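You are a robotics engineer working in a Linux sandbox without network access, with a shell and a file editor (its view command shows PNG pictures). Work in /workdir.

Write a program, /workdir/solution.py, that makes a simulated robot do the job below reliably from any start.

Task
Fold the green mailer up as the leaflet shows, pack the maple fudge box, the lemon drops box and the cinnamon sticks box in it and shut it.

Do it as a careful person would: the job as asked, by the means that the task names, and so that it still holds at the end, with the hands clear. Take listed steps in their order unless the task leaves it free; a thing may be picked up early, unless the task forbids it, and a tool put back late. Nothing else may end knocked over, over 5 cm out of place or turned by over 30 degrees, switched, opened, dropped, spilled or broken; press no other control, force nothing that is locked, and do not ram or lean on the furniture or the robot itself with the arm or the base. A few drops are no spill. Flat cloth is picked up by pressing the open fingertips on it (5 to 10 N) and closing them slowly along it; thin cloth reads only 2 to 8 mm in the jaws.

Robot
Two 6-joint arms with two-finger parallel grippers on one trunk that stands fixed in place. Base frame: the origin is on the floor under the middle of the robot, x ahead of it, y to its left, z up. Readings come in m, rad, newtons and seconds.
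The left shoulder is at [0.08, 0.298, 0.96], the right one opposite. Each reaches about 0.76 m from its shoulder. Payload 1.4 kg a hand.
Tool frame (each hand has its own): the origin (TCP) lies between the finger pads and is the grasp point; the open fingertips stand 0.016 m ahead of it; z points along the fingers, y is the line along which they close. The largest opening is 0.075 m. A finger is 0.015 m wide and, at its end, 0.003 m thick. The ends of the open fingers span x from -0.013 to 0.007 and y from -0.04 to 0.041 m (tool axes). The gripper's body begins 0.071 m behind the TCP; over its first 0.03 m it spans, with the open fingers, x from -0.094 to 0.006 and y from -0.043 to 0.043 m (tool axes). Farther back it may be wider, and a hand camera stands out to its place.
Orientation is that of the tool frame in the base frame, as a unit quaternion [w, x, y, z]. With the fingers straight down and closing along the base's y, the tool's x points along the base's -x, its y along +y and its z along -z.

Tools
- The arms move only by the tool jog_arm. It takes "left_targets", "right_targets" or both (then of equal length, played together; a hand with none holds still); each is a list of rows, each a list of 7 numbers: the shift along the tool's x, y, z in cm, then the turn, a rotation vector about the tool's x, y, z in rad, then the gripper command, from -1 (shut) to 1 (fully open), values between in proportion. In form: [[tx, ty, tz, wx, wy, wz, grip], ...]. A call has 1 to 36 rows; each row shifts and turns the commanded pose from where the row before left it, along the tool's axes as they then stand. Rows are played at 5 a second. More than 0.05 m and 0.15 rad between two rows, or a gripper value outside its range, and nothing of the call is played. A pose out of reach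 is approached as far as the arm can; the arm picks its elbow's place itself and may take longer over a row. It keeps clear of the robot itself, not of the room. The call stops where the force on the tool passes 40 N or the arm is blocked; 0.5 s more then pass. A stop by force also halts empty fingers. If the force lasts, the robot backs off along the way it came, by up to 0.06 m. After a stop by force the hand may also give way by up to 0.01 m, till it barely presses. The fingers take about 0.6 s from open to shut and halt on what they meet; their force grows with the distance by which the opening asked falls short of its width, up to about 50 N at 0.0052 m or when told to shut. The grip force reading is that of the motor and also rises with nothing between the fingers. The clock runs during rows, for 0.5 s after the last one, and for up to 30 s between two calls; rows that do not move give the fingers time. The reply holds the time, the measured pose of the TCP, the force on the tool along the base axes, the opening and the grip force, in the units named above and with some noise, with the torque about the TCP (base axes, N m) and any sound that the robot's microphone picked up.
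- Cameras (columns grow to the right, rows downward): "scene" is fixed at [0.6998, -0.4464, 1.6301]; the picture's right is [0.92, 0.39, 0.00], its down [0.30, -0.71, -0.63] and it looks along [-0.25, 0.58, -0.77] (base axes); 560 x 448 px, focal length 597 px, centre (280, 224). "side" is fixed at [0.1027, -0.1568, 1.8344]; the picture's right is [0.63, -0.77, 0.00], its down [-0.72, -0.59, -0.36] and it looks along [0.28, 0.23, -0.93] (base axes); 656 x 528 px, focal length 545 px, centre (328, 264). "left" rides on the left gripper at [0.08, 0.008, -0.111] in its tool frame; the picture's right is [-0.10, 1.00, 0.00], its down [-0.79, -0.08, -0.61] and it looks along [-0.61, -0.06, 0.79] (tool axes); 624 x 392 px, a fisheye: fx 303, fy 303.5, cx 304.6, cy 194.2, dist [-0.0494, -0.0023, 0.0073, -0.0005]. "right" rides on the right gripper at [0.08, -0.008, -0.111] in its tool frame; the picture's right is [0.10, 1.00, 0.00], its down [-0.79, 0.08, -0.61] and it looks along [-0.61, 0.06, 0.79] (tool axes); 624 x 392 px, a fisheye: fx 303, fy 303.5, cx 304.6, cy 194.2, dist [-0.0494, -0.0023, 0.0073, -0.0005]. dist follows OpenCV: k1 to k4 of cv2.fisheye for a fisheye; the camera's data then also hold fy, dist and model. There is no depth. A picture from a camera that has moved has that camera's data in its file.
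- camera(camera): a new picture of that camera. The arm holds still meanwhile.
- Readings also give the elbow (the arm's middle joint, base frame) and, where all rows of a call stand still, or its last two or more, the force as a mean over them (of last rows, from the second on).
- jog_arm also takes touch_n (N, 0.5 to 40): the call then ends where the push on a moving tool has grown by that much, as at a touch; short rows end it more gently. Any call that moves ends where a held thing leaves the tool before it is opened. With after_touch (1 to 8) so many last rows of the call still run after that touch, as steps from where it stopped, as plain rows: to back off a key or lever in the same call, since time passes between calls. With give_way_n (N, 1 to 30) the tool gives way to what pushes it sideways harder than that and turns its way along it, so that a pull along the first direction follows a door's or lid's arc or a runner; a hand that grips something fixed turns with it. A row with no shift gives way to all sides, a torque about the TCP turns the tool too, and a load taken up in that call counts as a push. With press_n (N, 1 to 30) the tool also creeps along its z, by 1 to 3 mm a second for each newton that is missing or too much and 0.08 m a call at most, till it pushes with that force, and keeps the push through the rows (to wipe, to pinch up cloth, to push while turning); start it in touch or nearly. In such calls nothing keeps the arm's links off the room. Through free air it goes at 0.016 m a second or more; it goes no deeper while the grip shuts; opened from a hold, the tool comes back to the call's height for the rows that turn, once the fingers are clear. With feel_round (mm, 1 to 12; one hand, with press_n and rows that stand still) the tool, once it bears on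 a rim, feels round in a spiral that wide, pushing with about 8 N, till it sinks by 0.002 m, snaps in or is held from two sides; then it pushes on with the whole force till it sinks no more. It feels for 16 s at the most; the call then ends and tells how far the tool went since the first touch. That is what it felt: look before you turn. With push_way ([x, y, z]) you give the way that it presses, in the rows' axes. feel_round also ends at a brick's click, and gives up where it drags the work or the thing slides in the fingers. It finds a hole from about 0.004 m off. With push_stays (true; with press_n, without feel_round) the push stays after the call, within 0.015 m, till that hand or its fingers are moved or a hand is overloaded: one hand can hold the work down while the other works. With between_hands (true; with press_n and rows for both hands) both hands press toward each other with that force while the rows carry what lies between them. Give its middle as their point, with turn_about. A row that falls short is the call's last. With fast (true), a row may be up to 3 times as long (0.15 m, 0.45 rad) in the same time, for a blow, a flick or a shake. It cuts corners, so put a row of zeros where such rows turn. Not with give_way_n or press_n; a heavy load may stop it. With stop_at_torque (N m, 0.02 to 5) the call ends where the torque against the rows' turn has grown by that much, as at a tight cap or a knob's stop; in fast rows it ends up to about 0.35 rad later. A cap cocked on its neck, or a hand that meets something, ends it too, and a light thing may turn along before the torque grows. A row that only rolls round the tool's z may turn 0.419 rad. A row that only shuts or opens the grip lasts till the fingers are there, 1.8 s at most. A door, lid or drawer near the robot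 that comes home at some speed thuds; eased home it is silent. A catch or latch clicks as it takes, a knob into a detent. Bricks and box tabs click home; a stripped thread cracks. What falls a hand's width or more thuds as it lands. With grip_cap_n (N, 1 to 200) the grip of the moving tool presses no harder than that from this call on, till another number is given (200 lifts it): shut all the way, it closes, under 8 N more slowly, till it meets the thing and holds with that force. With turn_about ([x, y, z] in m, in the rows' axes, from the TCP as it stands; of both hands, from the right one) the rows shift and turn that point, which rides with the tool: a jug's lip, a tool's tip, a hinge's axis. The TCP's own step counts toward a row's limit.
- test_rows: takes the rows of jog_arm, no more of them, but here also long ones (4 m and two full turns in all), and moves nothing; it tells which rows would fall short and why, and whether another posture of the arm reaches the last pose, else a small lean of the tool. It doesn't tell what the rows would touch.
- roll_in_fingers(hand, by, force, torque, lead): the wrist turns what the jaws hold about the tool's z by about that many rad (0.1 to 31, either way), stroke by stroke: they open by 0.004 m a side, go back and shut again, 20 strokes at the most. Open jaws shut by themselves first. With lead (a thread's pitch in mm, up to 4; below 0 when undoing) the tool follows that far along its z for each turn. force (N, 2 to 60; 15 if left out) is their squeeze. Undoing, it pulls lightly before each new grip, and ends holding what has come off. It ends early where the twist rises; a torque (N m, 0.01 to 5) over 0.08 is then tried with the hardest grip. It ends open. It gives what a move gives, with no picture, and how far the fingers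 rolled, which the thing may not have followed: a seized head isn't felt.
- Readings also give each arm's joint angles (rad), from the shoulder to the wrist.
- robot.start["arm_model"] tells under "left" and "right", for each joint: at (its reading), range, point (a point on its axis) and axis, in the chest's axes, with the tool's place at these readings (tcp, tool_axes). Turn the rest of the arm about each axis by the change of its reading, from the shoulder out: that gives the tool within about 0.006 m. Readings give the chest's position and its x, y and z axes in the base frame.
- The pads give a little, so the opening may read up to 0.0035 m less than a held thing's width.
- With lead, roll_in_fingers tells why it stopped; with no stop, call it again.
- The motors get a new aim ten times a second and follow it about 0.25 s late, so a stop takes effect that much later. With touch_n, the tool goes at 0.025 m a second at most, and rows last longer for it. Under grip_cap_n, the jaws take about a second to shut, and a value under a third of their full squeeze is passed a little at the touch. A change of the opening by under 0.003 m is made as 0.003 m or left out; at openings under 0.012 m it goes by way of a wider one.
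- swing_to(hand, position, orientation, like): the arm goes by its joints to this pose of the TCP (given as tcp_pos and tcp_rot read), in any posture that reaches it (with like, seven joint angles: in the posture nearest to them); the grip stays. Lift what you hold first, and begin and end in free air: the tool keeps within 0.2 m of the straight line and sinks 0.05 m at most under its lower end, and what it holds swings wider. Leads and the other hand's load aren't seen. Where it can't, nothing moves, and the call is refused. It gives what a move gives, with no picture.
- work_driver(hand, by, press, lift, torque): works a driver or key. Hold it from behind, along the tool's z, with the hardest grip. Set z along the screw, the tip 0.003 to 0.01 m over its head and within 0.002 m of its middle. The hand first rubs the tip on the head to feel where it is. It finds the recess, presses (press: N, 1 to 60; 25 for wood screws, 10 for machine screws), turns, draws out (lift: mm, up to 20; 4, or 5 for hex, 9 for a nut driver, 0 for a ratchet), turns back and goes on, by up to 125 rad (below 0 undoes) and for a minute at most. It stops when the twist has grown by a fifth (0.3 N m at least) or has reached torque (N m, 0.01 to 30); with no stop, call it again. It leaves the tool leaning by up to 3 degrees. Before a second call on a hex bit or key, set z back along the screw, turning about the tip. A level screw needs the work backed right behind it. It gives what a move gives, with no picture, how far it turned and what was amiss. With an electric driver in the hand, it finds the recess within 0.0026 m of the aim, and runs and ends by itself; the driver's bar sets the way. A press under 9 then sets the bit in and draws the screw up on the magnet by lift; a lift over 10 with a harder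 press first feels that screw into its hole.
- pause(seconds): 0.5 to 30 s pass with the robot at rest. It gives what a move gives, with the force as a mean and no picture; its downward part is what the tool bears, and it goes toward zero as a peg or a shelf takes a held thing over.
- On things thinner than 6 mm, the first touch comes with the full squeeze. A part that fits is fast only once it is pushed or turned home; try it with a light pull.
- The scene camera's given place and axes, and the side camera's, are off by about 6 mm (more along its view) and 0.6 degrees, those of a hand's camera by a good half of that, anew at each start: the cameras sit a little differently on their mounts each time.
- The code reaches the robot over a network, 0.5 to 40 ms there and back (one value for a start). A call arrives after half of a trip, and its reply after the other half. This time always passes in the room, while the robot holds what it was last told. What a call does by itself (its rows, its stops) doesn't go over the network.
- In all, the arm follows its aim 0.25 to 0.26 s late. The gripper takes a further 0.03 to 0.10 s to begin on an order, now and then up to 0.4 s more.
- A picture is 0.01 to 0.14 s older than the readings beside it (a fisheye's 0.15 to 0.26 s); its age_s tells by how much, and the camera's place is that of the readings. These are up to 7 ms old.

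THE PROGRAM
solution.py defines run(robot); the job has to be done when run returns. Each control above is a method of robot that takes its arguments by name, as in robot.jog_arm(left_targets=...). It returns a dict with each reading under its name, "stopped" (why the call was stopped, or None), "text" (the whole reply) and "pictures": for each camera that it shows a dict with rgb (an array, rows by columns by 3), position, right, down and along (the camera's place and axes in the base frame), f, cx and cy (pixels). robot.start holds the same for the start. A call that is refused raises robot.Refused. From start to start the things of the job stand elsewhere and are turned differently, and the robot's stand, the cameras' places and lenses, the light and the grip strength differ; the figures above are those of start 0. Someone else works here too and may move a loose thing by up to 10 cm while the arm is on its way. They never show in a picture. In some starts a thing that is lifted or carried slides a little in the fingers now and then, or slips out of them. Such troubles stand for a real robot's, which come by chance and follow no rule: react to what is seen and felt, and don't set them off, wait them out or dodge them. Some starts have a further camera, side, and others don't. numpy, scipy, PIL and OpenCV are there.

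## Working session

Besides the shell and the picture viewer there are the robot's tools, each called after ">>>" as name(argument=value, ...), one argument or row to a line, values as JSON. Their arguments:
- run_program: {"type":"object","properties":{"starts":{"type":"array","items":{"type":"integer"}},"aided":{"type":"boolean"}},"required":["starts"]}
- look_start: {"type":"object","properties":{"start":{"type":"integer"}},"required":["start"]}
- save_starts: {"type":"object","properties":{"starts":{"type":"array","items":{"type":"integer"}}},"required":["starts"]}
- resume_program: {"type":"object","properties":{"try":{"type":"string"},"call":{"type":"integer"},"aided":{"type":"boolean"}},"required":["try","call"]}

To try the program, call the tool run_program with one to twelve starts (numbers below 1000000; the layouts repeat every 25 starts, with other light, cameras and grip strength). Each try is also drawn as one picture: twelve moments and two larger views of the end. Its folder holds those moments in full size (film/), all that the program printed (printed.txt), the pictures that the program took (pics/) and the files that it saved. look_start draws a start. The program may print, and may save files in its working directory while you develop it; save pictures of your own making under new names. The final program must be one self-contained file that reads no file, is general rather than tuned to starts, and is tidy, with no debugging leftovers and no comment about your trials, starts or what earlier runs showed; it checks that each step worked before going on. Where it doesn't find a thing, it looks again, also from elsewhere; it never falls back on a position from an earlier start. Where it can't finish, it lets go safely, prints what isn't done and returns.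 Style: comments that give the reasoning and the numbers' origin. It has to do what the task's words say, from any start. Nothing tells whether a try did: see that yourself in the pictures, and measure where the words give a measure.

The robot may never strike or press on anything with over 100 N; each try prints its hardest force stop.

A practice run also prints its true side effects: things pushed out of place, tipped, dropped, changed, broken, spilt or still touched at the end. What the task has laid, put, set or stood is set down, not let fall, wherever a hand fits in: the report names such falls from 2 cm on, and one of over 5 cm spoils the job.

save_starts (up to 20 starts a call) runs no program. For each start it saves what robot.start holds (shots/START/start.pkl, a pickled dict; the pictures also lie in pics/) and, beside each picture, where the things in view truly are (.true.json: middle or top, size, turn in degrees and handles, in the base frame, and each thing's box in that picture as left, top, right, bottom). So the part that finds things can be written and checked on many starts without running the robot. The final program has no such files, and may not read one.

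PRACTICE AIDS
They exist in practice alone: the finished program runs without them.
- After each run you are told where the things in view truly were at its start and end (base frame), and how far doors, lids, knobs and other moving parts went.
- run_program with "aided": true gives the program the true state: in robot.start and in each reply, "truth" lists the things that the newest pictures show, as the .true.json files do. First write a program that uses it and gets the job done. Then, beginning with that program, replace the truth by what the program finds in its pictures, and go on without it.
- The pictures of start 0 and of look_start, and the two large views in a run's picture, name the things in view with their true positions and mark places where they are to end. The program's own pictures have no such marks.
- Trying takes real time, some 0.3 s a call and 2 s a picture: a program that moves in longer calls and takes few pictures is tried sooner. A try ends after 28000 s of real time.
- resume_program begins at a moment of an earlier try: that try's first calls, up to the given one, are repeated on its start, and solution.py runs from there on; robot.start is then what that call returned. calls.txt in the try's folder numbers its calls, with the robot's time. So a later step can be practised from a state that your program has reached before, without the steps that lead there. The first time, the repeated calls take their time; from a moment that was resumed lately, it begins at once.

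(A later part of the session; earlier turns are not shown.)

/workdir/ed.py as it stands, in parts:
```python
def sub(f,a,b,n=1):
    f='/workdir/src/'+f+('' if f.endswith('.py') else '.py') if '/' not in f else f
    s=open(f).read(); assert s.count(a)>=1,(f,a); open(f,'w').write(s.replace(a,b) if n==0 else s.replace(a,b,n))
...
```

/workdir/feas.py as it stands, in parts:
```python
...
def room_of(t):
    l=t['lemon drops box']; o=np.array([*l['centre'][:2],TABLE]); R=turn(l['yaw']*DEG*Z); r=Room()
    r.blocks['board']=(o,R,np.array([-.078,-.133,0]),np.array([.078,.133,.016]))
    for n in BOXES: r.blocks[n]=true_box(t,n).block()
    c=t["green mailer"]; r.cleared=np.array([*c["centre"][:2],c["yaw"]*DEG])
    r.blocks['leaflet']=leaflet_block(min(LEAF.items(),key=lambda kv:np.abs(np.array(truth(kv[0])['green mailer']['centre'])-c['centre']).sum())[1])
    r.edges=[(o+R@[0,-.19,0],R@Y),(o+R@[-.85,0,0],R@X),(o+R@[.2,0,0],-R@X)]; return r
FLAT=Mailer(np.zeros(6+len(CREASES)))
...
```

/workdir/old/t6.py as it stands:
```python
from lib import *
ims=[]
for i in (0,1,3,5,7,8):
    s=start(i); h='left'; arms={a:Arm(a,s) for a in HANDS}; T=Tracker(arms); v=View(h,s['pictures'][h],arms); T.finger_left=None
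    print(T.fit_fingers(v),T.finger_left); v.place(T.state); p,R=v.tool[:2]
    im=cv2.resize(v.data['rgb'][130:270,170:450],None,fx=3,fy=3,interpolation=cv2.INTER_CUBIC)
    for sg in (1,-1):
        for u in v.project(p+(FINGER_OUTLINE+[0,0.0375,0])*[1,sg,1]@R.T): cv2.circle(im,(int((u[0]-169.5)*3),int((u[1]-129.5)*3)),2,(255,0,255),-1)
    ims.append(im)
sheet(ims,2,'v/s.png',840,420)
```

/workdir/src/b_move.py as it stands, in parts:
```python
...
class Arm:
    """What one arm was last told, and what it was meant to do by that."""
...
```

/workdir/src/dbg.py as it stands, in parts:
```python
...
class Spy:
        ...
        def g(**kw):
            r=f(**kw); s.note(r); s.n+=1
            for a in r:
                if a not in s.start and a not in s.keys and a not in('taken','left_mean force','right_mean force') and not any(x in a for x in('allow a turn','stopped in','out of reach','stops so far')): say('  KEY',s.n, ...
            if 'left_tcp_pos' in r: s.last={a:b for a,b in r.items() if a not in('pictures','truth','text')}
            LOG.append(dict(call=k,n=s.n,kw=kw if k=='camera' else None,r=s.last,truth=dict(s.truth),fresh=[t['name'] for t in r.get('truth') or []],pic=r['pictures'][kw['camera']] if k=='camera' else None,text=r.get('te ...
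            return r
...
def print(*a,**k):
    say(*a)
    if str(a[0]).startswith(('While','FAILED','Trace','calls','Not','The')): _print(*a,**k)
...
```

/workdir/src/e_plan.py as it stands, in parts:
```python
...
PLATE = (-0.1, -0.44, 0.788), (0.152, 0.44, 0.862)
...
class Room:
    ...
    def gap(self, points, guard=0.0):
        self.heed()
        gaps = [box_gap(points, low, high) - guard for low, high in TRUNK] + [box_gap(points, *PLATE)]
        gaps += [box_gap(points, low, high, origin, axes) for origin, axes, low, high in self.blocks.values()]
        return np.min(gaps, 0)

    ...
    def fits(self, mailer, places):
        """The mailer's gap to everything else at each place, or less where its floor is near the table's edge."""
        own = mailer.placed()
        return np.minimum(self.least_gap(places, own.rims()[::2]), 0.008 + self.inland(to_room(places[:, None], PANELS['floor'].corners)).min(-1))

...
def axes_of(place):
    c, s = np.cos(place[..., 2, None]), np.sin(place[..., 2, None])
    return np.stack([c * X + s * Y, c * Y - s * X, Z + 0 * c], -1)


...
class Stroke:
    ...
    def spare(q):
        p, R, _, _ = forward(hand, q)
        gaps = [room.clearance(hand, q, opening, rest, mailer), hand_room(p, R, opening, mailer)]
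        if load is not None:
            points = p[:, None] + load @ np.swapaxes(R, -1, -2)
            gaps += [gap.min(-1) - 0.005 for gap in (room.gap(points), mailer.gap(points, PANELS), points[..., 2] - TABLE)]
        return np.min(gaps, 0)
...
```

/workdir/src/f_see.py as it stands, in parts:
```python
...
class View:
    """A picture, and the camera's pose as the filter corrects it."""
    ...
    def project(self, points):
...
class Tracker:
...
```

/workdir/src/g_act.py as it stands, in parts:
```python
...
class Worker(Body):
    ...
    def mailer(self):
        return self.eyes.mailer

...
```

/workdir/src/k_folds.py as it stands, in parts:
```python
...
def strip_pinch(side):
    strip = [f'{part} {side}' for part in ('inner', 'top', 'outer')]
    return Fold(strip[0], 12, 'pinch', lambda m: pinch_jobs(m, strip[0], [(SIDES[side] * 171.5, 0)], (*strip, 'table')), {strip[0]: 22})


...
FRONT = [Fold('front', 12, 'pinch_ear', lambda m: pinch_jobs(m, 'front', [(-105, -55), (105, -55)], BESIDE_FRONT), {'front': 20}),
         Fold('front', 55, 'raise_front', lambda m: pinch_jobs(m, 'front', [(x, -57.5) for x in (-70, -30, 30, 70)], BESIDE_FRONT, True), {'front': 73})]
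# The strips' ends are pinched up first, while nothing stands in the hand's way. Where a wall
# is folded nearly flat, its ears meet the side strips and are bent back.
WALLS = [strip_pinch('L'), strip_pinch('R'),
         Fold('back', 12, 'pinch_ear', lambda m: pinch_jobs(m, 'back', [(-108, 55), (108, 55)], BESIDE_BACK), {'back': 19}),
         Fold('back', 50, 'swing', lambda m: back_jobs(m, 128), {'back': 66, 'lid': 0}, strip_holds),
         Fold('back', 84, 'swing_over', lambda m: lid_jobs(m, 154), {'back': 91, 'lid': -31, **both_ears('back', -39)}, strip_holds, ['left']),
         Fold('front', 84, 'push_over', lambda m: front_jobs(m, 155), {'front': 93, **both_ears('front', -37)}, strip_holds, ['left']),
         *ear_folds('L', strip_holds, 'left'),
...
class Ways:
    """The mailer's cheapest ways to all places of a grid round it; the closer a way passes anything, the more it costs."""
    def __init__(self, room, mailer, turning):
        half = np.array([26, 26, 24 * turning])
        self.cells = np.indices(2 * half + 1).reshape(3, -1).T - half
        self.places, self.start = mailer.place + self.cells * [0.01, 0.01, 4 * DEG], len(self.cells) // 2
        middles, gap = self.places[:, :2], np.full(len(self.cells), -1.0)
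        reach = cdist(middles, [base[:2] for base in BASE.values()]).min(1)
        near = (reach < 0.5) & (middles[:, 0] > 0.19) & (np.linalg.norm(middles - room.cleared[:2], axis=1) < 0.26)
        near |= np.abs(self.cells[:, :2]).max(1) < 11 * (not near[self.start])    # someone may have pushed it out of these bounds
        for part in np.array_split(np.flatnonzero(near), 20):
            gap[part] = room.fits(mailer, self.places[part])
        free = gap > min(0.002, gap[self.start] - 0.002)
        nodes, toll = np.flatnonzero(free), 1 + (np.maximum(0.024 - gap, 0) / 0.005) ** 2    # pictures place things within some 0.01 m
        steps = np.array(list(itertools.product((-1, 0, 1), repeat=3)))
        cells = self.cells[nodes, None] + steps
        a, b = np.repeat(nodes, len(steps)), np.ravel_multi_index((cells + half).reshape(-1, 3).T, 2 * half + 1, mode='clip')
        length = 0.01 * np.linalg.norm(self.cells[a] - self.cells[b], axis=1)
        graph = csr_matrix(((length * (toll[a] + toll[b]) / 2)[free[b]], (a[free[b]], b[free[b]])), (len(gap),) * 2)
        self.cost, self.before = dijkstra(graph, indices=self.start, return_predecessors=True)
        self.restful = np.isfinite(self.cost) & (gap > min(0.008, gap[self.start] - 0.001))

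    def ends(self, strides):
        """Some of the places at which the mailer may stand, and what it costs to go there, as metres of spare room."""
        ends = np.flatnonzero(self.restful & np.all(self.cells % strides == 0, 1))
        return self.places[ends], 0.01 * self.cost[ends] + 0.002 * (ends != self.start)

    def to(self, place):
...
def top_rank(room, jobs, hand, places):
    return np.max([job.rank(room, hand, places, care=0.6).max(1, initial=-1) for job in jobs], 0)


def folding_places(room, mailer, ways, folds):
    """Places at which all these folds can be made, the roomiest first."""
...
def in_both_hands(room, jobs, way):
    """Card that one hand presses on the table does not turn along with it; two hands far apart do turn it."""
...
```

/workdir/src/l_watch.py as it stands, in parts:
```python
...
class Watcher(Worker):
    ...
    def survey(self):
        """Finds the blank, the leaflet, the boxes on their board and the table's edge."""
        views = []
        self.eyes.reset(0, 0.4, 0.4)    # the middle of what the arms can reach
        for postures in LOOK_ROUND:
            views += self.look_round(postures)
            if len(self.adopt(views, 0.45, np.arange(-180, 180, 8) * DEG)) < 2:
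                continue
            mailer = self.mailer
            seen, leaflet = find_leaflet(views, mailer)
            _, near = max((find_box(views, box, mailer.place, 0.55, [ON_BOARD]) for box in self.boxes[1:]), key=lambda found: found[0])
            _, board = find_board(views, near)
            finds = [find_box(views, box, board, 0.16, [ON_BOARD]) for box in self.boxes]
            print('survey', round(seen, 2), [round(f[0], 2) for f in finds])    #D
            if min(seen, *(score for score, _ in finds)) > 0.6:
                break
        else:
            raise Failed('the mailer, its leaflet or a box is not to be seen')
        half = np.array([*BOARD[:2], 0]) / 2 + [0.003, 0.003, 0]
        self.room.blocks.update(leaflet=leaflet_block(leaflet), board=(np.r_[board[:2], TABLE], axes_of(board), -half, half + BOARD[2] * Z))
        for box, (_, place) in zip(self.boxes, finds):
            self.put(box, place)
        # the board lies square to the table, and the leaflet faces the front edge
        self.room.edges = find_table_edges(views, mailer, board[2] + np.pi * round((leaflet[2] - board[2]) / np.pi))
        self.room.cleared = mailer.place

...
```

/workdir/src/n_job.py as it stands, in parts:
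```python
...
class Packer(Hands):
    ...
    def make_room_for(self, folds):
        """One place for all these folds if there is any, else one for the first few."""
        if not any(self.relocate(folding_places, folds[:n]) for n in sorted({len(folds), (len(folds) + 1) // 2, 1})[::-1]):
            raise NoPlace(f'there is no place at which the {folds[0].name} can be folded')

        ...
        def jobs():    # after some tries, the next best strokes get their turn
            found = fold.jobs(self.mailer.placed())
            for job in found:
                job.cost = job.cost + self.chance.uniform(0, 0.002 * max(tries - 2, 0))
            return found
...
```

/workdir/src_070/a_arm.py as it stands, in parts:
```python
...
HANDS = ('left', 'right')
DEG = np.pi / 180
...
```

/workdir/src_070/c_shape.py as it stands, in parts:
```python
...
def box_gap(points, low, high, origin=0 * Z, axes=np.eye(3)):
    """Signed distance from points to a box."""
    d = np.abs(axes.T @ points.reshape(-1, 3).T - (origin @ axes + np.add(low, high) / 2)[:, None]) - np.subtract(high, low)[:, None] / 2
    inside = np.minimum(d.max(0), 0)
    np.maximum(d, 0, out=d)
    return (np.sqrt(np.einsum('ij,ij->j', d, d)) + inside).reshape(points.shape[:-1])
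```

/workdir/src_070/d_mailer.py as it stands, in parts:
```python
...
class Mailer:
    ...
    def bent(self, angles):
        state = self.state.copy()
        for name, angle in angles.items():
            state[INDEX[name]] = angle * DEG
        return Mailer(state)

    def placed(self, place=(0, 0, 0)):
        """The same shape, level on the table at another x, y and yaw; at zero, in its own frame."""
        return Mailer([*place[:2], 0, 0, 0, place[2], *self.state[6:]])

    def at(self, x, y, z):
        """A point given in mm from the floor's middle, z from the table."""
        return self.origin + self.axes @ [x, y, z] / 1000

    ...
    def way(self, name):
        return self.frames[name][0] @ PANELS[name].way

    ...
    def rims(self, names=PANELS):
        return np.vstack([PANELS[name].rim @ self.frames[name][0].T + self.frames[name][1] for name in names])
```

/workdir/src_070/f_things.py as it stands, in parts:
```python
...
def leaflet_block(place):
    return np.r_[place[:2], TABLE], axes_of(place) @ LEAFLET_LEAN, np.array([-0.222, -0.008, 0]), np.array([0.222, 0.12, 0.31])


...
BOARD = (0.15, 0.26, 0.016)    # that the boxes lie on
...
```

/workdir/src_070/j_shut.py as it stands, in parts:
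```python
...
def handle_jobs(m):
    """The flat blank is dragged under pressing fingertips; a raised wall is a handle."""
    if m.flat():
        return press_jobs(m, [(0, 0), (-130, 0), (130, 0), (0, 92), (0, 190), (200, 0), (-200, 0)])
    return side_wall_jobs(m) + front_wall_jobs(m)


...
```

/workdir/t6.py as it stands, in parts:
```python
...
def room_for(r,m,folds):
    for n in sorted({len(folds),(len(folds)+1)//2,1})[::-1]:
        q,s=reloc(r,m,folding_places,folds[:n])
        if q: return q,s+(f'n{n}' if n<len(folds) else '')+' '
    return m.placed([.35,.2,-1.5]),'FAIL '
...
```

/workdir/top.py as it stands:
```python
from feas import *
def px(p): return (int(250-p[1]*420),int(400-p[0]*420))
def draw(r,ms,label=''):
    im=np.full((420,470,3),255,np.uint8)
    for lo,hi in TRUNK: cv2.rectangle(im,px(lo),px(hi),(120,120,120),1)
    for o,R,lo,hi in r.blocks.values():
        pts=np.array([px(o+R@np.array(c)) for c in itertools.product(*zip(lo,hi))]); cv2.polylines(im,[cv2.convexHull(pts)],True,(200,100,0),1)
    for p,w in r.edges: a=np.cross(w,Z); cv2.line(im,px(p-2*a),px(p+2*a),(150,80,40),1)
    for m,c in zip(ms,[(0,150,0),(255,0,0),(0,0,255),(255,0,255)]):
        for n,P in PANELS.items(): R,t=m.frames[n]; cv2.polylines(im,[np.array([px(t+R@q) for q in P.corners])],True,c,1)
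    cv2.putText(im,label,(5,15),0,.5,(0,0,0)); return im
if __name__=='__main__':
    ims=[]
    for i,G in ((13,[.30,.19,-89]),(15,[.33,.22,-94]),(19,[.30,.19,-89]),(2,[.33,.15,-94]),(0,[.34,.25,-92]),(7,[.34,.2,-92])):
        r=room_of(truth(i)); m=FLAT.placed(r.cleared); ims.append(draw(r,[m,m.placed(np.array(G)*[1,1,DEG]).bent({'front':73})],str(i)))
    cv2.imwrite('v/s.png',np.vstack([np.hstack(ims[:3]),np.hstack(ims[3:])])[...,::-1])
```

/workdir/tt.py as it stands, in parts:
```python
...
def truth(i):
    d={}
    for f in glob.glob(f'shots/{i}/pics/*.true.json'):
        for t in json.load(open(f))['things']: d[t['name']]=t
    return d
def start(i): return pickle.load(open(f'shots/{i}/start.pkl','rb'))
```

```bash
cd /workdir && sed -i '1a import os' t6.py; export OMP_NUM_THREADS=1 PH=FA; (python t6.py 2 13 18 19 3 15 > a.txt 2>&1 &  python t6.py 4 9 11 14 20 22 0 > b.txt 2>&1; wait); cat a.txt b.txt
```

```text
2 (0.24,0.21,-25) | F (0.32,0.17,-1)R+L,g5 l12l2 4s | A FAIL l12 (0.29,0.24,-94)L,g-1n5 l10l2r10l9l-2 (0.33,0.14,-102)L,g15n3 l-0l-3l10l10 (0.33,0.26,-70)L,g22 l7 25s
13 (0.28,0.19,-17) | F (0.32,0.17,-1)R+L,g19 l12l2 5s | A (0.30,0.09,95)R,g18n1 l4 (0.36,0.15,7)R,g10n1 l12 (0.30,0.19,-89)L,g3n5 l9r10l9l-2l-0 (0.36,0.23,-81)L,g46 l-3l12l10l7 36s
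18 (0.29,0.15,-52) | F (0.33,0.13,-12)R+L,g22 l12l2 5s | A (0.33,0.15,-92)L,g8 l12l12l9r10l9l8l-0l-3l12l10l7 8s
19 (0.28,0.17,-41) | F (0.32,0.15,-1)R+L,g9 l12l2 5s | A (0.30,0.07,95)R,g16n1 l6 (0.34,0.13,7)R,g10n1 l12 (0.32,0.13,-1)L,g10n1 l9 (0.32,0.13,-97)L,g10 r10l9l8l-0l-3l10l10l3 36s
3 (0.32,0.23,-44) | F (0.34,0.22,-44)L,g-4 l9l2 1s | A (0.34,0.22,-92)L,g-1 l12l12l9r10l9l9l-0l-3l12l10l5 8s
15 (0.32,0.21,-7) | F  l12l2 1s | A (0.32,0.27,-103)L,g5n6 l12l10l9r11l9l9 (0.36,0.19,-87)L,g24 l-0l-3l12l10l7 17s
4 (0.42,-0.14,-80) | F (0.36,0.02,-80)R,g20 l2l2 1s | A (0.34,-0.02,-104)L,g28 l12r7l9r10l9l11l-0l-4l12l8l7 9s
9 (0.32,0.04,-82) | F (0.33,0.26,-82)L,g17 l1l2 1s | A (0.33,0.18,-98)L,g14 l12l12l9r10l9l8l-0l-3l12l10l7 8s
11 (0.43,-0.18,-81) | F (0.36,0.07,-81)R,g3 l1l2 2s | A (0.34,-0.03,-105)L,g30 l12r7l9r10l9l11l-0l-4l11l9l7 8s
14 (0.32,0.23,-78) | F  l5l2 1s | A (0.34,0.19,-94)L,g18 l12l12l9r10l9l10l-0l-3l11l10l7 8s
20 (0.32,0.16,-16) | F (0.33,0.12,-16)L,g12 l12l2 1s | A (0.33,0.16,-88)L,g12 l12l12l9r10l9l8l-0l-5l12l10l6 8s
22 (0.34,0.20,-20) | F  l12l2 1s | A (0.34,0.18,-92)L,g10 l12l12l9r10l9l8l-0l-3l11l10l7 9s
0 (0.33,0.27,-36) | F (0.35,0.23,-36)L,g18 l12l2 1s | A (0.35,0.25,-92)L,g20 l12l12l9r10l9l10l-0l-3l11l10l7 9s
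```

```bash
cd /workdir && cat > t43.py <<'E'
from feas import *
for i in (19,13,2,18):
    r=room_of(truth(i)); m=FLAT.placed(r.cleared); W=Ways(r,m,True); P,c=W.ends(2); sh=m.placed(); s=0
    for f in FRONT:
        s=s+np.max([top_rank(r,f.jobs(sh),h,P) for h in HANDS],0); sh=sh.bent(f.result)
    print(i); jobs=[j for j in handle_jobs(m.placed()) if len(j.kept)]
    for y in np.unique(P[:,2].round(3)):
        k=np.flatnonzero((np.abs(P[:,2]-y)<.01)&(s>-.5))
        if len(k) and y<0.1 and y>-2.0:
            j=k[np.argmin(c[k]-s[k])]; way=W.to(P[j]); legs=in_both_hands(r,jobs,way) if y<-.9 else None
            print(f'  {y/DEG:.0f}: n{len(k)} {P[j,:2].round(2)} s{s[j]*1000:.0f} c{c[j]*1000:.0f} g{r.fits(m,way).min()*1000:.0f} len{len(way)}',legs and [len(l[1]) for l in legs],end=';')
    print()
E
OMP_NUM_THREADS=1 python t43.py
```

```text
19
  -105: n1 [0.32 0.23] s-4 c9 g1 len19 [11, 7];  -9: n2 [0.32 0.15] s12 c7 g1 len14 None;  -1: n16 [0.32 0.15] s14 c6 g1 len14 None;
13
  -9: n1 [0.32 0.17] s5 c4 g11 len6 None;  -1: n7 [0.32 0.17] s14 c3 g11 len6 None;
2
  -1: n5 [0.32 0.17] s14 c7 g2 len13 None;
18
  -108: n3 [0.31 0.23] s-3 c4 g16 len16 [15];  -68: n4 [0.33 0.11] s-1 c4 g8 len8 [7];  -20: n2 [0.33 0.13] s-1 c4 g11 len12 None;  -12: n4 [0.33 0.13] s14 c3 g16 len12 None;  -4: n20 [0.33 0.13] s14 c4 g16 len14 None;  4: n35 [0.33 0.13] s14 c4 g16 len16 None;
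```

```bash
cd /workdir && python - <<'E'
from ed import *
sub('k_folds.py',"half = np.array([26, 26, 24 * turning])","half = np.array([26, 26, 30 * turning])")
sub('k_folds.py',"""        near |= np.abs""","""        near &= np.abs(self.places[:, 2] + np.pi / 3) < max(1.3, abs(mailer.yaw + np.pi / 3) + 0.01)    # the lid stays on the far side
        near |= np.abs""")
E
cat > t43.py <<'E'
from feas import *
sh=FLAT.bent({'front':73,'back':66})
for f in WALLS[:2]: print(f.name,[len(j.kept) for j in f.jobs(sh)],[j.spare.max(initial=0).round(3) for j in f.jobs(sh)])
for i,p in ((13,(0.32,0.17,-1)),(2,(0.32,0.17,-1)),(19,(0.32,0.15,-1))):
    r=room_of(truth(i)); m=FLAT.placed(np.array(p)*[1,1,DEG]).bent({'front':73}); W=Ways(r,m,True)
    for nm,fs in (('all',WALLS),('pinches',WALLS[:4]),('back',WALLS[2:4])):
        print(i,nm,[f'{q[0]:.2f},{q[1]:.2f},{q[2]/DEG:.0f} g{r.fits(m,W.to(q)).min()*1000:.0f}' for q in itertools.islice(folding_places(r,m,W,fs),3)])
E
OMP_NUM_THREADS=1 python t43.py
```

```text
inner L [0] [np.float64(0.0)]
inner R [0] [np.float64(0.0)]
13 all []
13 pinches []
13 back []
2 all []
2 pinches []
2 back []
19 all []
19 pinches []
19 back []
```

```bash
cd /workdir && python - <<'E'
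from ed import *
sub('k_folds.py',"""BESIDE_FRONT, True), {'front': 73})]
# The strips' ends are pinched up first, while nothing stands in the hand's way. Where a wall
# is folded nearly flat, its ears meet the side strips and are bent back.
WALLS = [strip_pinch('L'), strip_pinch('R'),
""","""BESIDE_FRONT, True), {'front': 73}),
         strip_pinch('R')]
# The strips' ends are pinched up early, while nothing stands in the hand's way; the right one then also
# clears the boxes' board. Where a wall is folded nearly flat, its ears meet the side strips and are bent back.
WALLS = [strip_pinch('L'),
""")
E
export OMP_NUM_THREADS=1 PH=FA; (python t6.py 2 13 18 19 3 15 1 5 6 7 8 10 > a.txt 2>&1 &  python t6.py 4 9 11 14 20 22 0 12 16 17 21 23 24 > b.txt 2>&1; wait); cat a.txt b.txt | sed 's/l-0l-[0-9]l1[0-9]l[0-9]*l/../'
```

```text
2 (0.24,0.21,-25) | F (0.32,0.19,7)R+L,g10 l12l2l12 2s | A FAIL l12 (0.27,0.20,-78)L,g-1n1 l5r3l9 (0.33,0.14,-102)L,g15n3 l10l-0l-3l10l10 (0.33,0.26,-70)L,g22 l7 23s
13 (0.28,0.19,-17) | F (0.32,0.17,-1)R+L,g19 l12l2l12 3s | A (0.32,0.21,-97)L,g3n5 l12l9r10l9l7 (0.34,0.09,-97)L,g20 ..3 13s
18 (0.29,0.15,-52) | F (0.33,0.13,-12)R+L,g22 l12l2l12 4s | A (0.33,0.15,-92)L,g12 l12l9r10l9l8..7 8s
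19 (0.28,0.17,-41) | F (0.32,0.15,-1)R+L,g9 l12l2l12 4s | A FAIL l12 (0.31,0.18,-86)L,g-3n5 l4r10l9l-2l-0 (0.35,0.20,-86)L,g41 l-3l12l10l7 21s
3 (0.32,0.23,-44) | F (0.34,0.22,-44)L,g-4 l9l2l12 1s | A (0.34,0.22,-92)L,g-1 l12l9r10l9l9..5 9s
15 (0.32,0.21,-7) | F  l12l2l12 1s | A (0.32,0.27,-103)L,g11n5 l12l9r11l9l9 (0.36,0.19,-87)L,g24 ..7 15s
1 (0.33,0.19,-35) | F  l1l1l12 1s | A (0.35,0.19,-91)L,g6 l12l9r10l9l11..5 8s
5 (0.31,0.15,-65) | F (0.32,0.15,-65)L,g-3 l9l2l12 1s | A (0.34,0.17,-97)L,g1n5 l12l9r10l9l11 (0.36,0.09,-89)L,g14 ..3 15s
6 (0.35,0.23,-42) | F  l10l2l12 1s | A (0.35,0.19,-90)L,g20 l12l9r10l1l10..7 8s
7 (0.39,0.27,-49) | F (0.35,0.24,-49)L,g23 l10l2l12 1s | A (0.35,0.24,-89)L,g17 l12l9r-1l-0l3l-0l-3l3l3l3 8s
8 (0.40,0.19,-44) | F (0.34,0.21,-44)L,g11 l10l2l12 1s | A (0.34,0.21,-92)L,g26 l12l9r10l0l8l-0l-3l7l8l7 8s
10 (0.30,0.21,-48) | F (0.34,0.20,-48)L,g12 l10l2l12 1s | A (0.34,0.20,-96)L,g17 l12l9r10l9l11..7 9s
4 (0.42,-0.14,-80) | F (0.36,-0.00,-80)R,g20 l2l2r12 1s | A (0.34,0.02,-104)L,g28 l12l9r10l9l11..7 9s
9 (0.32,0.04,-82) | F (0.33,0.26,-82)L,g17 l1l2l12 2s | A (0.31,0.12,-114)L,g16 l12l9r10l9l8..7 10s
11 (0.43,-0.18,-81) | F (0.36,0.04,-81)R,g3 l0l2r10 2s | A (0.34,0.04,-105)R,g30 l12l9r10l9l11..7 9s
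14 (0.32,0.23,-78) | F  l5l2l12 1s | A (0.34,0.19,-94)L,g18 l12l9r10l9l10..7 8s
20 (0.32,0.16,-16) | F (0.33,0.15,-16)L,g3 l12l2l10 1s | A (0.35,0.15,-88)L,g11 l12l7r9l9l11..3 8s
22 (0.34,0.20,-20) | F  l12l2l12 1s | A (0.34,0.18,-92)L,g10 l12l9r10l9l8..7 8s
0 (0.33,0.27,-36) | F (0.35,0.23,-36)L,g18 l12l2l12 1s | A (0.35,0.25,-92)L,g20 l12l9r10l9l10..7 9s
12 (0.34,0.25,-46) | F  l10l2l12 1s | A (0.34,0.23,-94)L,g19 l12l9r10l8l10..7 10s
16 (0.32,0.30,-65) | F (0.33,0.22,-65)L,g19 l10l2l12 1s | A (0.33,0.24,-97)L,g13 l12l9r10l-2l7l-0l-3l5l7l4 8s
17 (0.34,0.25,-68) | F (0.32,0.25,-68)L,g17 l10l2l12 1s | A (0.36,0.21,-92)L,g29 l12l9r10l9l10..7 9s
21 (0.31,0.28,-40) | F (0.34,0.22,-40)L,g6 l11l2l12 1s | A (0.34,0.22,-88)L,g16 l12l9r-1l9l8..3 7s
23 (0.39,0.17,-69) | F (0.32,0.15,-69)L,g6 l10l2l12 1s | A (0.34,0.17,-93)L,g20 l12l9r10l9l10..7 8s
24 (0.35,0.20,-64) | F  l-1l2l12 1s | A (0.33,0.18,-96)L,g3 l12l9r10l9l9..7 9s
```

```bash
cd /workdir && python - <<'E'
from ed import *
sub('k_folds.py',"free = gap > min(0.002, gap[self.start] - 0.002)","free = gap > min(-0.006, gap[self.start] - 0.002)    # the blocks are that much larger than the things")
E
cat > t43.py <<'E'
from top import *
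ims=[]
for i,p in ((13,(0.32,0.17,-1)),(2,(0.32,0.19,7)),(19,(0.32,0.15,-1))):
    r=room_of(truth(i)); m=FLAT.placed(np.array(p)*[1,1,DEG]).bent({'front':73,'inner R':22}); W=Ways(r,m,True)
    for q in itertools.islice(folding_places(r,m,W,WALLS),1):
        way=W.to(q); g=r.fits(m,way); k=g.argmin(); mm=m.placed(way[k]); print(i,(q*[1,1,1/DEG]).round(2),(g*1000).round(),(way[k]*[1,1,1/DEG]).round(2))
        print('   ',{n:round(1000*box_gap(mm.rims(),b[2],b[3],b[0],b[1]).min()) for n,b in r.blocks.items()},round(1000*box_gap(mm.rims(),*PLATE).min()))
        ims.append(draw(r,[m,mm,m.placed(q)],str(i)))
cv2.imwrite('v/s.png',np.hstack(ims)[...,::-1])
E
OMP_NUM_THREADS=1 python t43.py
```

```text
Traceback (most recent call last):
  File "/workdir/t43.py", line 9, in <module>
    cv2.imwrite('v/s.png',np.hstack(ims)[...,::-1])
                          ~~~~~~~~~^^^^^
ValueError: need at least one array to concatenate
```

View /workdir/v/s.png

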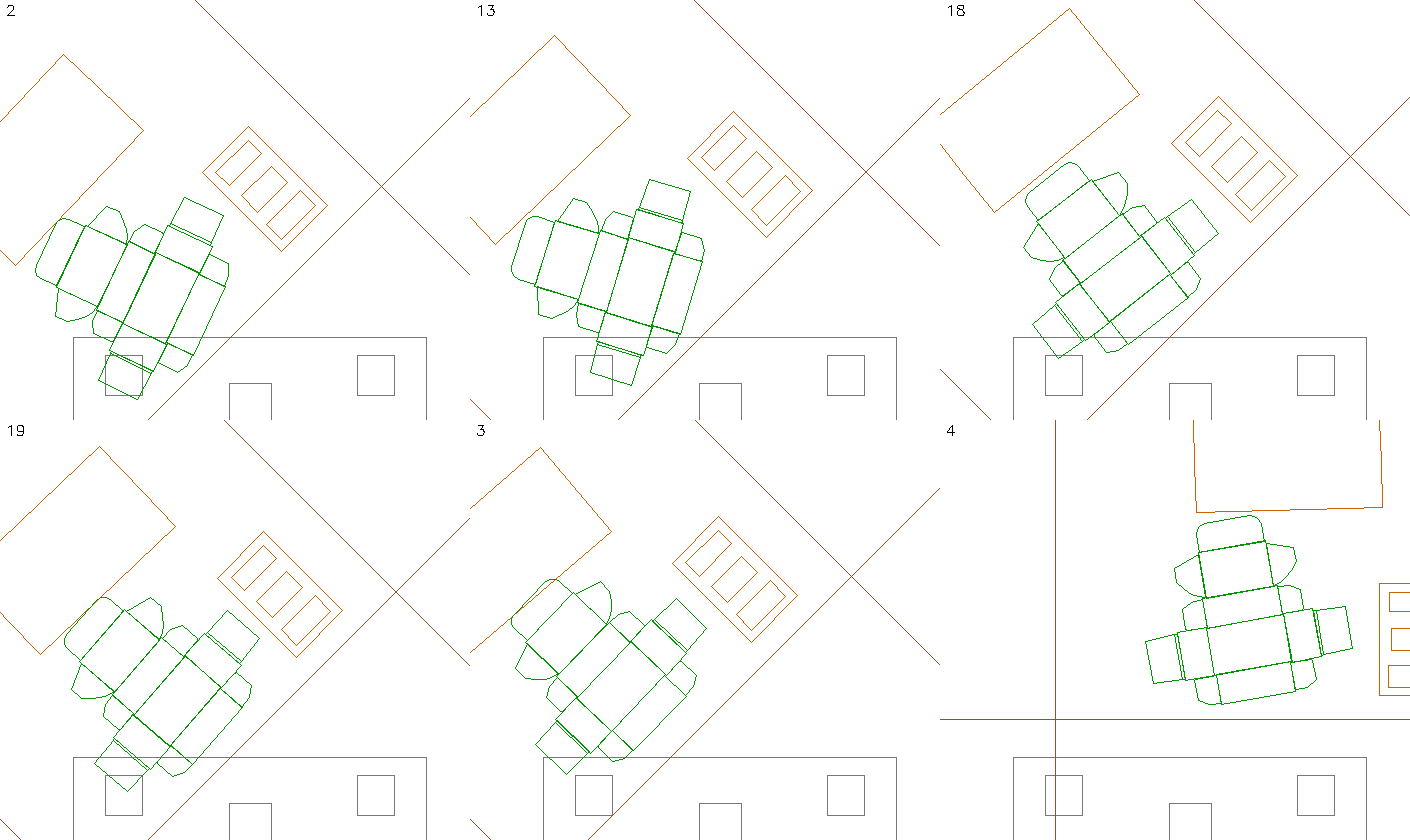

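```bash
cd /workdir && python - <<'E'
from ed import *
sub('f_things.py',"np.array([-0.222, -0.008, 0]), np.array([0.222, 0.12, 0.31])","np.array([-0.222, -0.008, -0.1]), np.array([0.222, 0.12, 0.31])")
sub('l_watch.py',"axes_of(board), -half, half + BOARD[2] * Z))","axes_of(board), -half - 0.1 * Z, half + BOARD[2] * Z))")
sub('./feas.py',"np.array([-.078,-.133,0])","np.array([-.078,-.133,-.1])")
E
grep -n "LEAFLET" src/f_things.py | head -5
cat > t43.py <<'E'
from top import *
ims=[]
for i,p in ((13,(0.32,0.17,-1)),(2,(0.32,0.19,7)),(19,(0.32,0.15,-1))):
    r=room_of(truth(i)); m=FLAT.placed(np.array(p)*[1,1,DEG]).bent({'front':73,'inner R':22}); W=Ways(r,m,True)
    P,c=W.ends(2); print(i,{round(y/DEG):int((P[:,2]==y).sum()) for y in np.unique(P[:,2])})
    for q in itertools.islice(folding_places(r,m,W,WALLS[:5]),1):
        way=W.to(q); g=r.fits(m,way); k=g.argmin(); mm=m.placed(way[k]); print(i,(q*[1,1,1/DEG]).round(2),(g*1000).round(),(way[k]*[1,1,1/DEG]).round(2))
        print('   ',{n:round(1000*box_gap(mm.rims(),b[2],b[3],b[0],b[1]).min()) for n,b in r.blocks.items()},round(1000*box_gap(mm.rims(),*PLATE).min()))
print([round(1000*room_of(truth(i)).fits(FLAT,room_of(truth(i)).cleared[None])[0]) for i in range(25)])
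E
OMP_NUM_THREADS=1 python t43.py
```

```text
51:LEAFLET_LEAN = turn(-29.3 * DEG * X)
55:    return np.r_[place[:2], TABLE], axes_of(place) @ LEAFLET_LEAN, np.array([-0.222, -0.008, -0.1]), np.array([0.222, 0.12, 0.31])
61:    model = contrast(*(np.array(points) / 1000 @ LEAFLET_LEAN.T + TABLE * Z for points in (drawings, paper)))
13 {-105: 6, -97: 13, -89: 20, -81: 12, -73: 6, -65: 2, -57: 1, -9: 2, -1: 9, 7: 28}
13 [0.32 0.21 -97] [24 22 19 15 12 7 6 6 4 5 6 6 8 9 9 9 11 14 18 24 24 24 26 28 26 23 19 13] [0.32 0.13 -29]
    {'board': 3, 'maple fudge': 62, 'lemon drops': 5, 'cinnamon sticks': 19, 'leaflet': 8} 8
2 {-97: 1, -89: 6, -81: 2, 7: 9}
19 {-105: 4, -97: 9, -89: 17, -81: 11, -73: 6, -65: 1, -57: 1, -9: 2, -1: 6, 7: 27}
19 [0.3 0.23 -105] [24 19 13 10 6 6 3 1 1 3 4 6 8 8 9 9 12 17 20 23 26 27 28 28 45 27 23 17 11] [0.32 0.13 -29]
    {'board': 3, 'maple fudge': 62, 'lemon drops': 6, 'cinnamon sticks': 20, 'leaflet': 1} 7
[10, -4, -2, -4, 9, -5, 6, 7, 2, 5, 29, -9, 11, 8, 3, 26, 6, 7, 13, -3, 0, -5, -1, -6, -7]
```

```bash
cd /workdir && sed -n 49,72p src/f_things.py; cat > t44.py <<'E'
from feas import *
ims=[]
for i in (11,24,19):
    s=start(i); r=room_of(truth(i)); o,R,lo,hi=r.blocks['leaflet']; A={h:Arm(h,s) for h in HANDS}; t=Tracker(A); m=FLAT.placed(r.cleared)
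    name='side' if 'side' in s['pictures'] else 'scene'; v=View(name,s['pictures'][name],A,t.state); k=4; im=cv2.resize(s['pictures'][name]['rgb'],None,fx=k,fy=k,interpolation=cv2.INTER_CUBIC)
    rim=m.rims(); 
    for u in v.project(np.vstack([rim[::2],[o+R@[x,lo[1],0] for x in np.linspace(lo[0],hi[0],40)]])): cv2.circle(im,tuple(((u+.5)*k).astype(int).tolist()),2,(255,0,0),-1)
    c=(v.project(m.at(0,300,0)[None])[0]*k).astype(int); x,y=max(0,c[0]-250),max(0,c[1]-200); ims.append(cv2.resize(im[y:y+400,x:x+500],(500,400)))
cv2.imwrite('v/s.png',np.hstack(ims)[...,::-1])
E
OMP_NUM_THREADS=1 python t44.py
```

```text
# The leaflet is 0.42 by 0.3 m and leans back on a stand. It is known by its three rows of green drawings.
LEAFLET_LEAN = turn(-29.3 * DEG * X)


def leaflet_block(place):
    return np.r_[place[:2], TABLE], axes_of(place) @ LEAFLET_LEAN, np.array([-0.222, -0.008, -0.1]), np.array([0.222, 0.12, 0.31])


def find_leaflet(views, mailer):
    drawings = [[x + dx, 0, z] for x in (-137, -3, 133) for z in (48, 134, 217) for dx in (-12, 12)]
    paper = [[x, 0, z] for x in (-200, -70, 65, 200) for z in (48, 134, 217)] + [[x, 0, 275] for x in (-137, -3, 133)]
    model = contrast(*(np.array(points) / 1000 @ LEAFLET_LEAN.T + TABLE * Z for points in (drawings, paper)))
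    images = [np.where(view.green > 0.08, 1 - view.covered(mailer), -1.0 * (np.abs(view.tint) < 0.13)) for view in views]
    return search(views, images, *model, mailer.place, 0.55, 0.015, np.arange(-180, 180, 6) * DEG)


BOARD = (0.15, 0.26, 0.016)    # that the boxes lie on
ON_BOARD = TABLE + BOARD[2]


def find_board(views, near):
    """It is lighter than the table."""
    images = [np.clip(4 * np.log((view.light + 10) / 135), -1.5, 1.5) for view in views]
```

View /workdir/v/s.png

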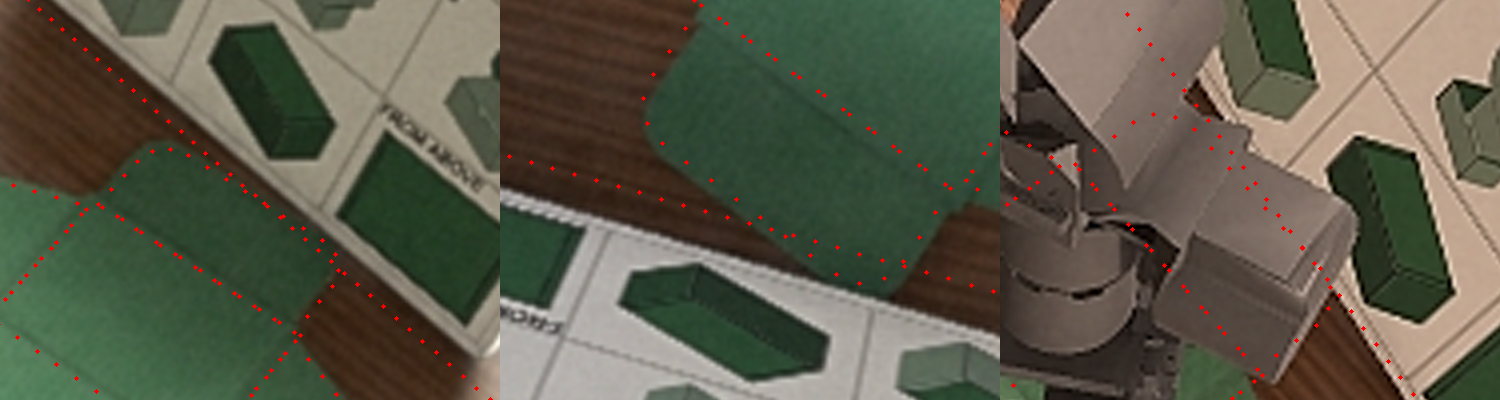

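```bash
cd /workdir && python - <<'E'
from ed import *
sub('k_folds.py',"(gap > min(0.008, gap[self.start] - 0.001))","(gap > min(0.004, gap[self.start] - 0.001))")
sub('n_job.py',"sorted({len(folds), (len(folds) + 1) // 2, 1})[::-1]","sorted({len(folds), min(len(folds), 5), min(len(folds), 3), 1})[::-1]")
sub('./t6.py',"sorted({len(folds),(len(folds)+1)//2,1})","sorted({len(folds),min(len(folds),5),min(len(folds),3),1})")
E
export OMP_NUM_THREADS=1 PH=FA; (python t6.py 2 13 18 19 3 15 1 5 6 7 8 10 > a.txt 2>&1 &  python t6.py 4 9 11 14 20 22 0 12 16 17 21 23 24 > b.txt 2>&1; wait); cat a.txt b.txt | sed 's/l-0l-[0-9]l1[0-9]l[0-9]*l/../'
```

```text
2 (0.24,0.21,-25) | F (0.32,0.17,7)R+L,g9 l12l2l12 2s | A FAIL l12 (0.29,0.14,-54)R,g-10n1 l8 (0.31,0.16,-102)L,L,L,L,g-4n5 r0l9l8l-1l-3l10l10 (0.33,0.26,-70)L,g23 l7 37s
13 (0.28,0.19,-17) | F (0.32,0.17,-1)R+L,g16 l12l2l12 3s | A (0.32,0.21,-97)L,g4n5 l12l9r10l9l7 (0.34,0.09,-97)L,g20 ..3 12s
18 (0.29,0.15,-52) | F (0.33,0.11,-52)L,g7 l5l2r-1 1s | A (0.33,0.15,-92)L,g14 l12l9r10l9l8..7 7s
19 (0.28,0.17,-41) | F (0.32,0.15,-1)R+L,g8 l12l2l12 4s | A (0.28,0.23,-113)L,L,L,g1n5 l12l9r11l2l2 (0.34,0.07,-97)L,g9 l-0l-3l1l1l1 13s
3 (0.32,0.23,-44) | F (0.33,0.22,-44)L,g-5 l2l2l12 1s | A (0.33,0.22,-92)L,g1 l12l9r10l9l8..7 8s
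15 (0.32,0.21,-7) | F  l12l2l12 1s | A (0.32,0.27,-103)L,g11n5 l12l9r11l9l9 (0.36,0.19,-87)L,g24 ..7 14s
1 (0.33,0.19,-35) | F  l1l1l12 1s | A (0.35,0.19,-91)L,g4 l12l9r10l9l11..5 8s
5 (0.31,0.15,-65) | F (0.32,0.14,-65)L,g-4 l9l2l12 1s | A (0.34,0.14,-89)L,g2 l12l7r10l9l8l-2l-3l12l10l3 7s
6 (0.35,0.23,-42) | F  l10l2l12 1s | A (0.35,0.19,-90)L,g17 l12l9r10l1l10..7 8s
7 (0.39,0.27,-49) | F (0.35,0.26,-49)L,g16 l10l2l12 1s | A (0.35,0.26,-89)L,g36 l12l9r-1l-0l9l-0l-3l9l9l7 9s
8 (0.40,0.19,-44) | F (0.34,0.21,-44)L,g8 l10l2l12 1s | A (0.34,0.21,-92)L,g22 l12l9r10l0l8l-0l-3l7l8l7 8s
10 (0.30,0.21,-48) | F (0.34,0.20,-48)L,g9 l10l2l12 1s | A (0.34,0.20,-96)L,g17 l12l9r10l9l11..7 9s
4 (0.42,-0.14,-80) | F (0.36,-0.00,-80)R,g16 l2l2r12 1s | A (0.34,0.02,-104)L,g28 l12l9r10l9l11..7 10s
9 (0.32,0.04,-82) | F (0.33,0.26,-82)L,g13 l1l2l12 2s | A (0.31,0.12,-114)L,g16 l12l9r10l9l8..7 10s
11 (0.43,-0.18,-81) | F (0.36,0.04,-81)R,g-0 l0l2r10 2s | A (0.34,0.04,-105)R,g30 l12l9r10l9l11..7 8s
14 (0.32,0.23,-78) | F  l5l2l12 1s | A (0.34,0.19,-94)L,g16 l12l9r10l9l10..7 8s
20 (0.32,0.16,-16) | F (0.33,0.15,-16)L,g0 l12l2l10 1s | A (0.33,0.13,-88)L,g9 l12l9r10l9l8..5 7s
22 (0.34,0.20,-20) | F  l12l2l12 1s | A (0.34,0.18,-92)L,g10 l12l9r10l9l8..7 7s
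0 (0.33,0.27,-36) | F (0.35,0.23,-36)L,g18 l12l2l12 1s | A (0.35,0.25,-92)L,g20 l12l9r10l9l10..7 8s
12 (0.34,0.25,-46) | F  l10l2l12 1s | A (0.34,0.23,-94)L,g19 l12l9r10l8l10..7 9s
16 (0.32,0.30,-65) | F (0.33,0.22,-65)L,g15 l10l2l12 1s | A (0.33,0.24,-97)L,g13 l12l9r10l-2l7l-0l-3l5l7l4 8s
17 (0.34,0.25,-68) | F (0.32,0.24,-68)L,g17 l10l2l12 1s | A (0.36,0.22,-92)L,g29 l12l9r10l9l10..7 9s
21 (0.31,0.28,-40) | F (0.34,0.22,-40)L,g6 l11l2l12 1s | A (0.34,0.22,-88)L,g16 l12l9r-1l9l8..3 7s
23 (0.39,0.17,-69) | F (0.32,0.15,-69)L,g3 l10l2l12 1s | A (0.34,0.17,-93)L,g20 l12l9r10l9l10..7 8s
24 (0.35,0.20,-64) | F  l-1l2l12 1s | A (0.33,0.18,-96)L,g1 l12l9r10l9l9..7 9s
```

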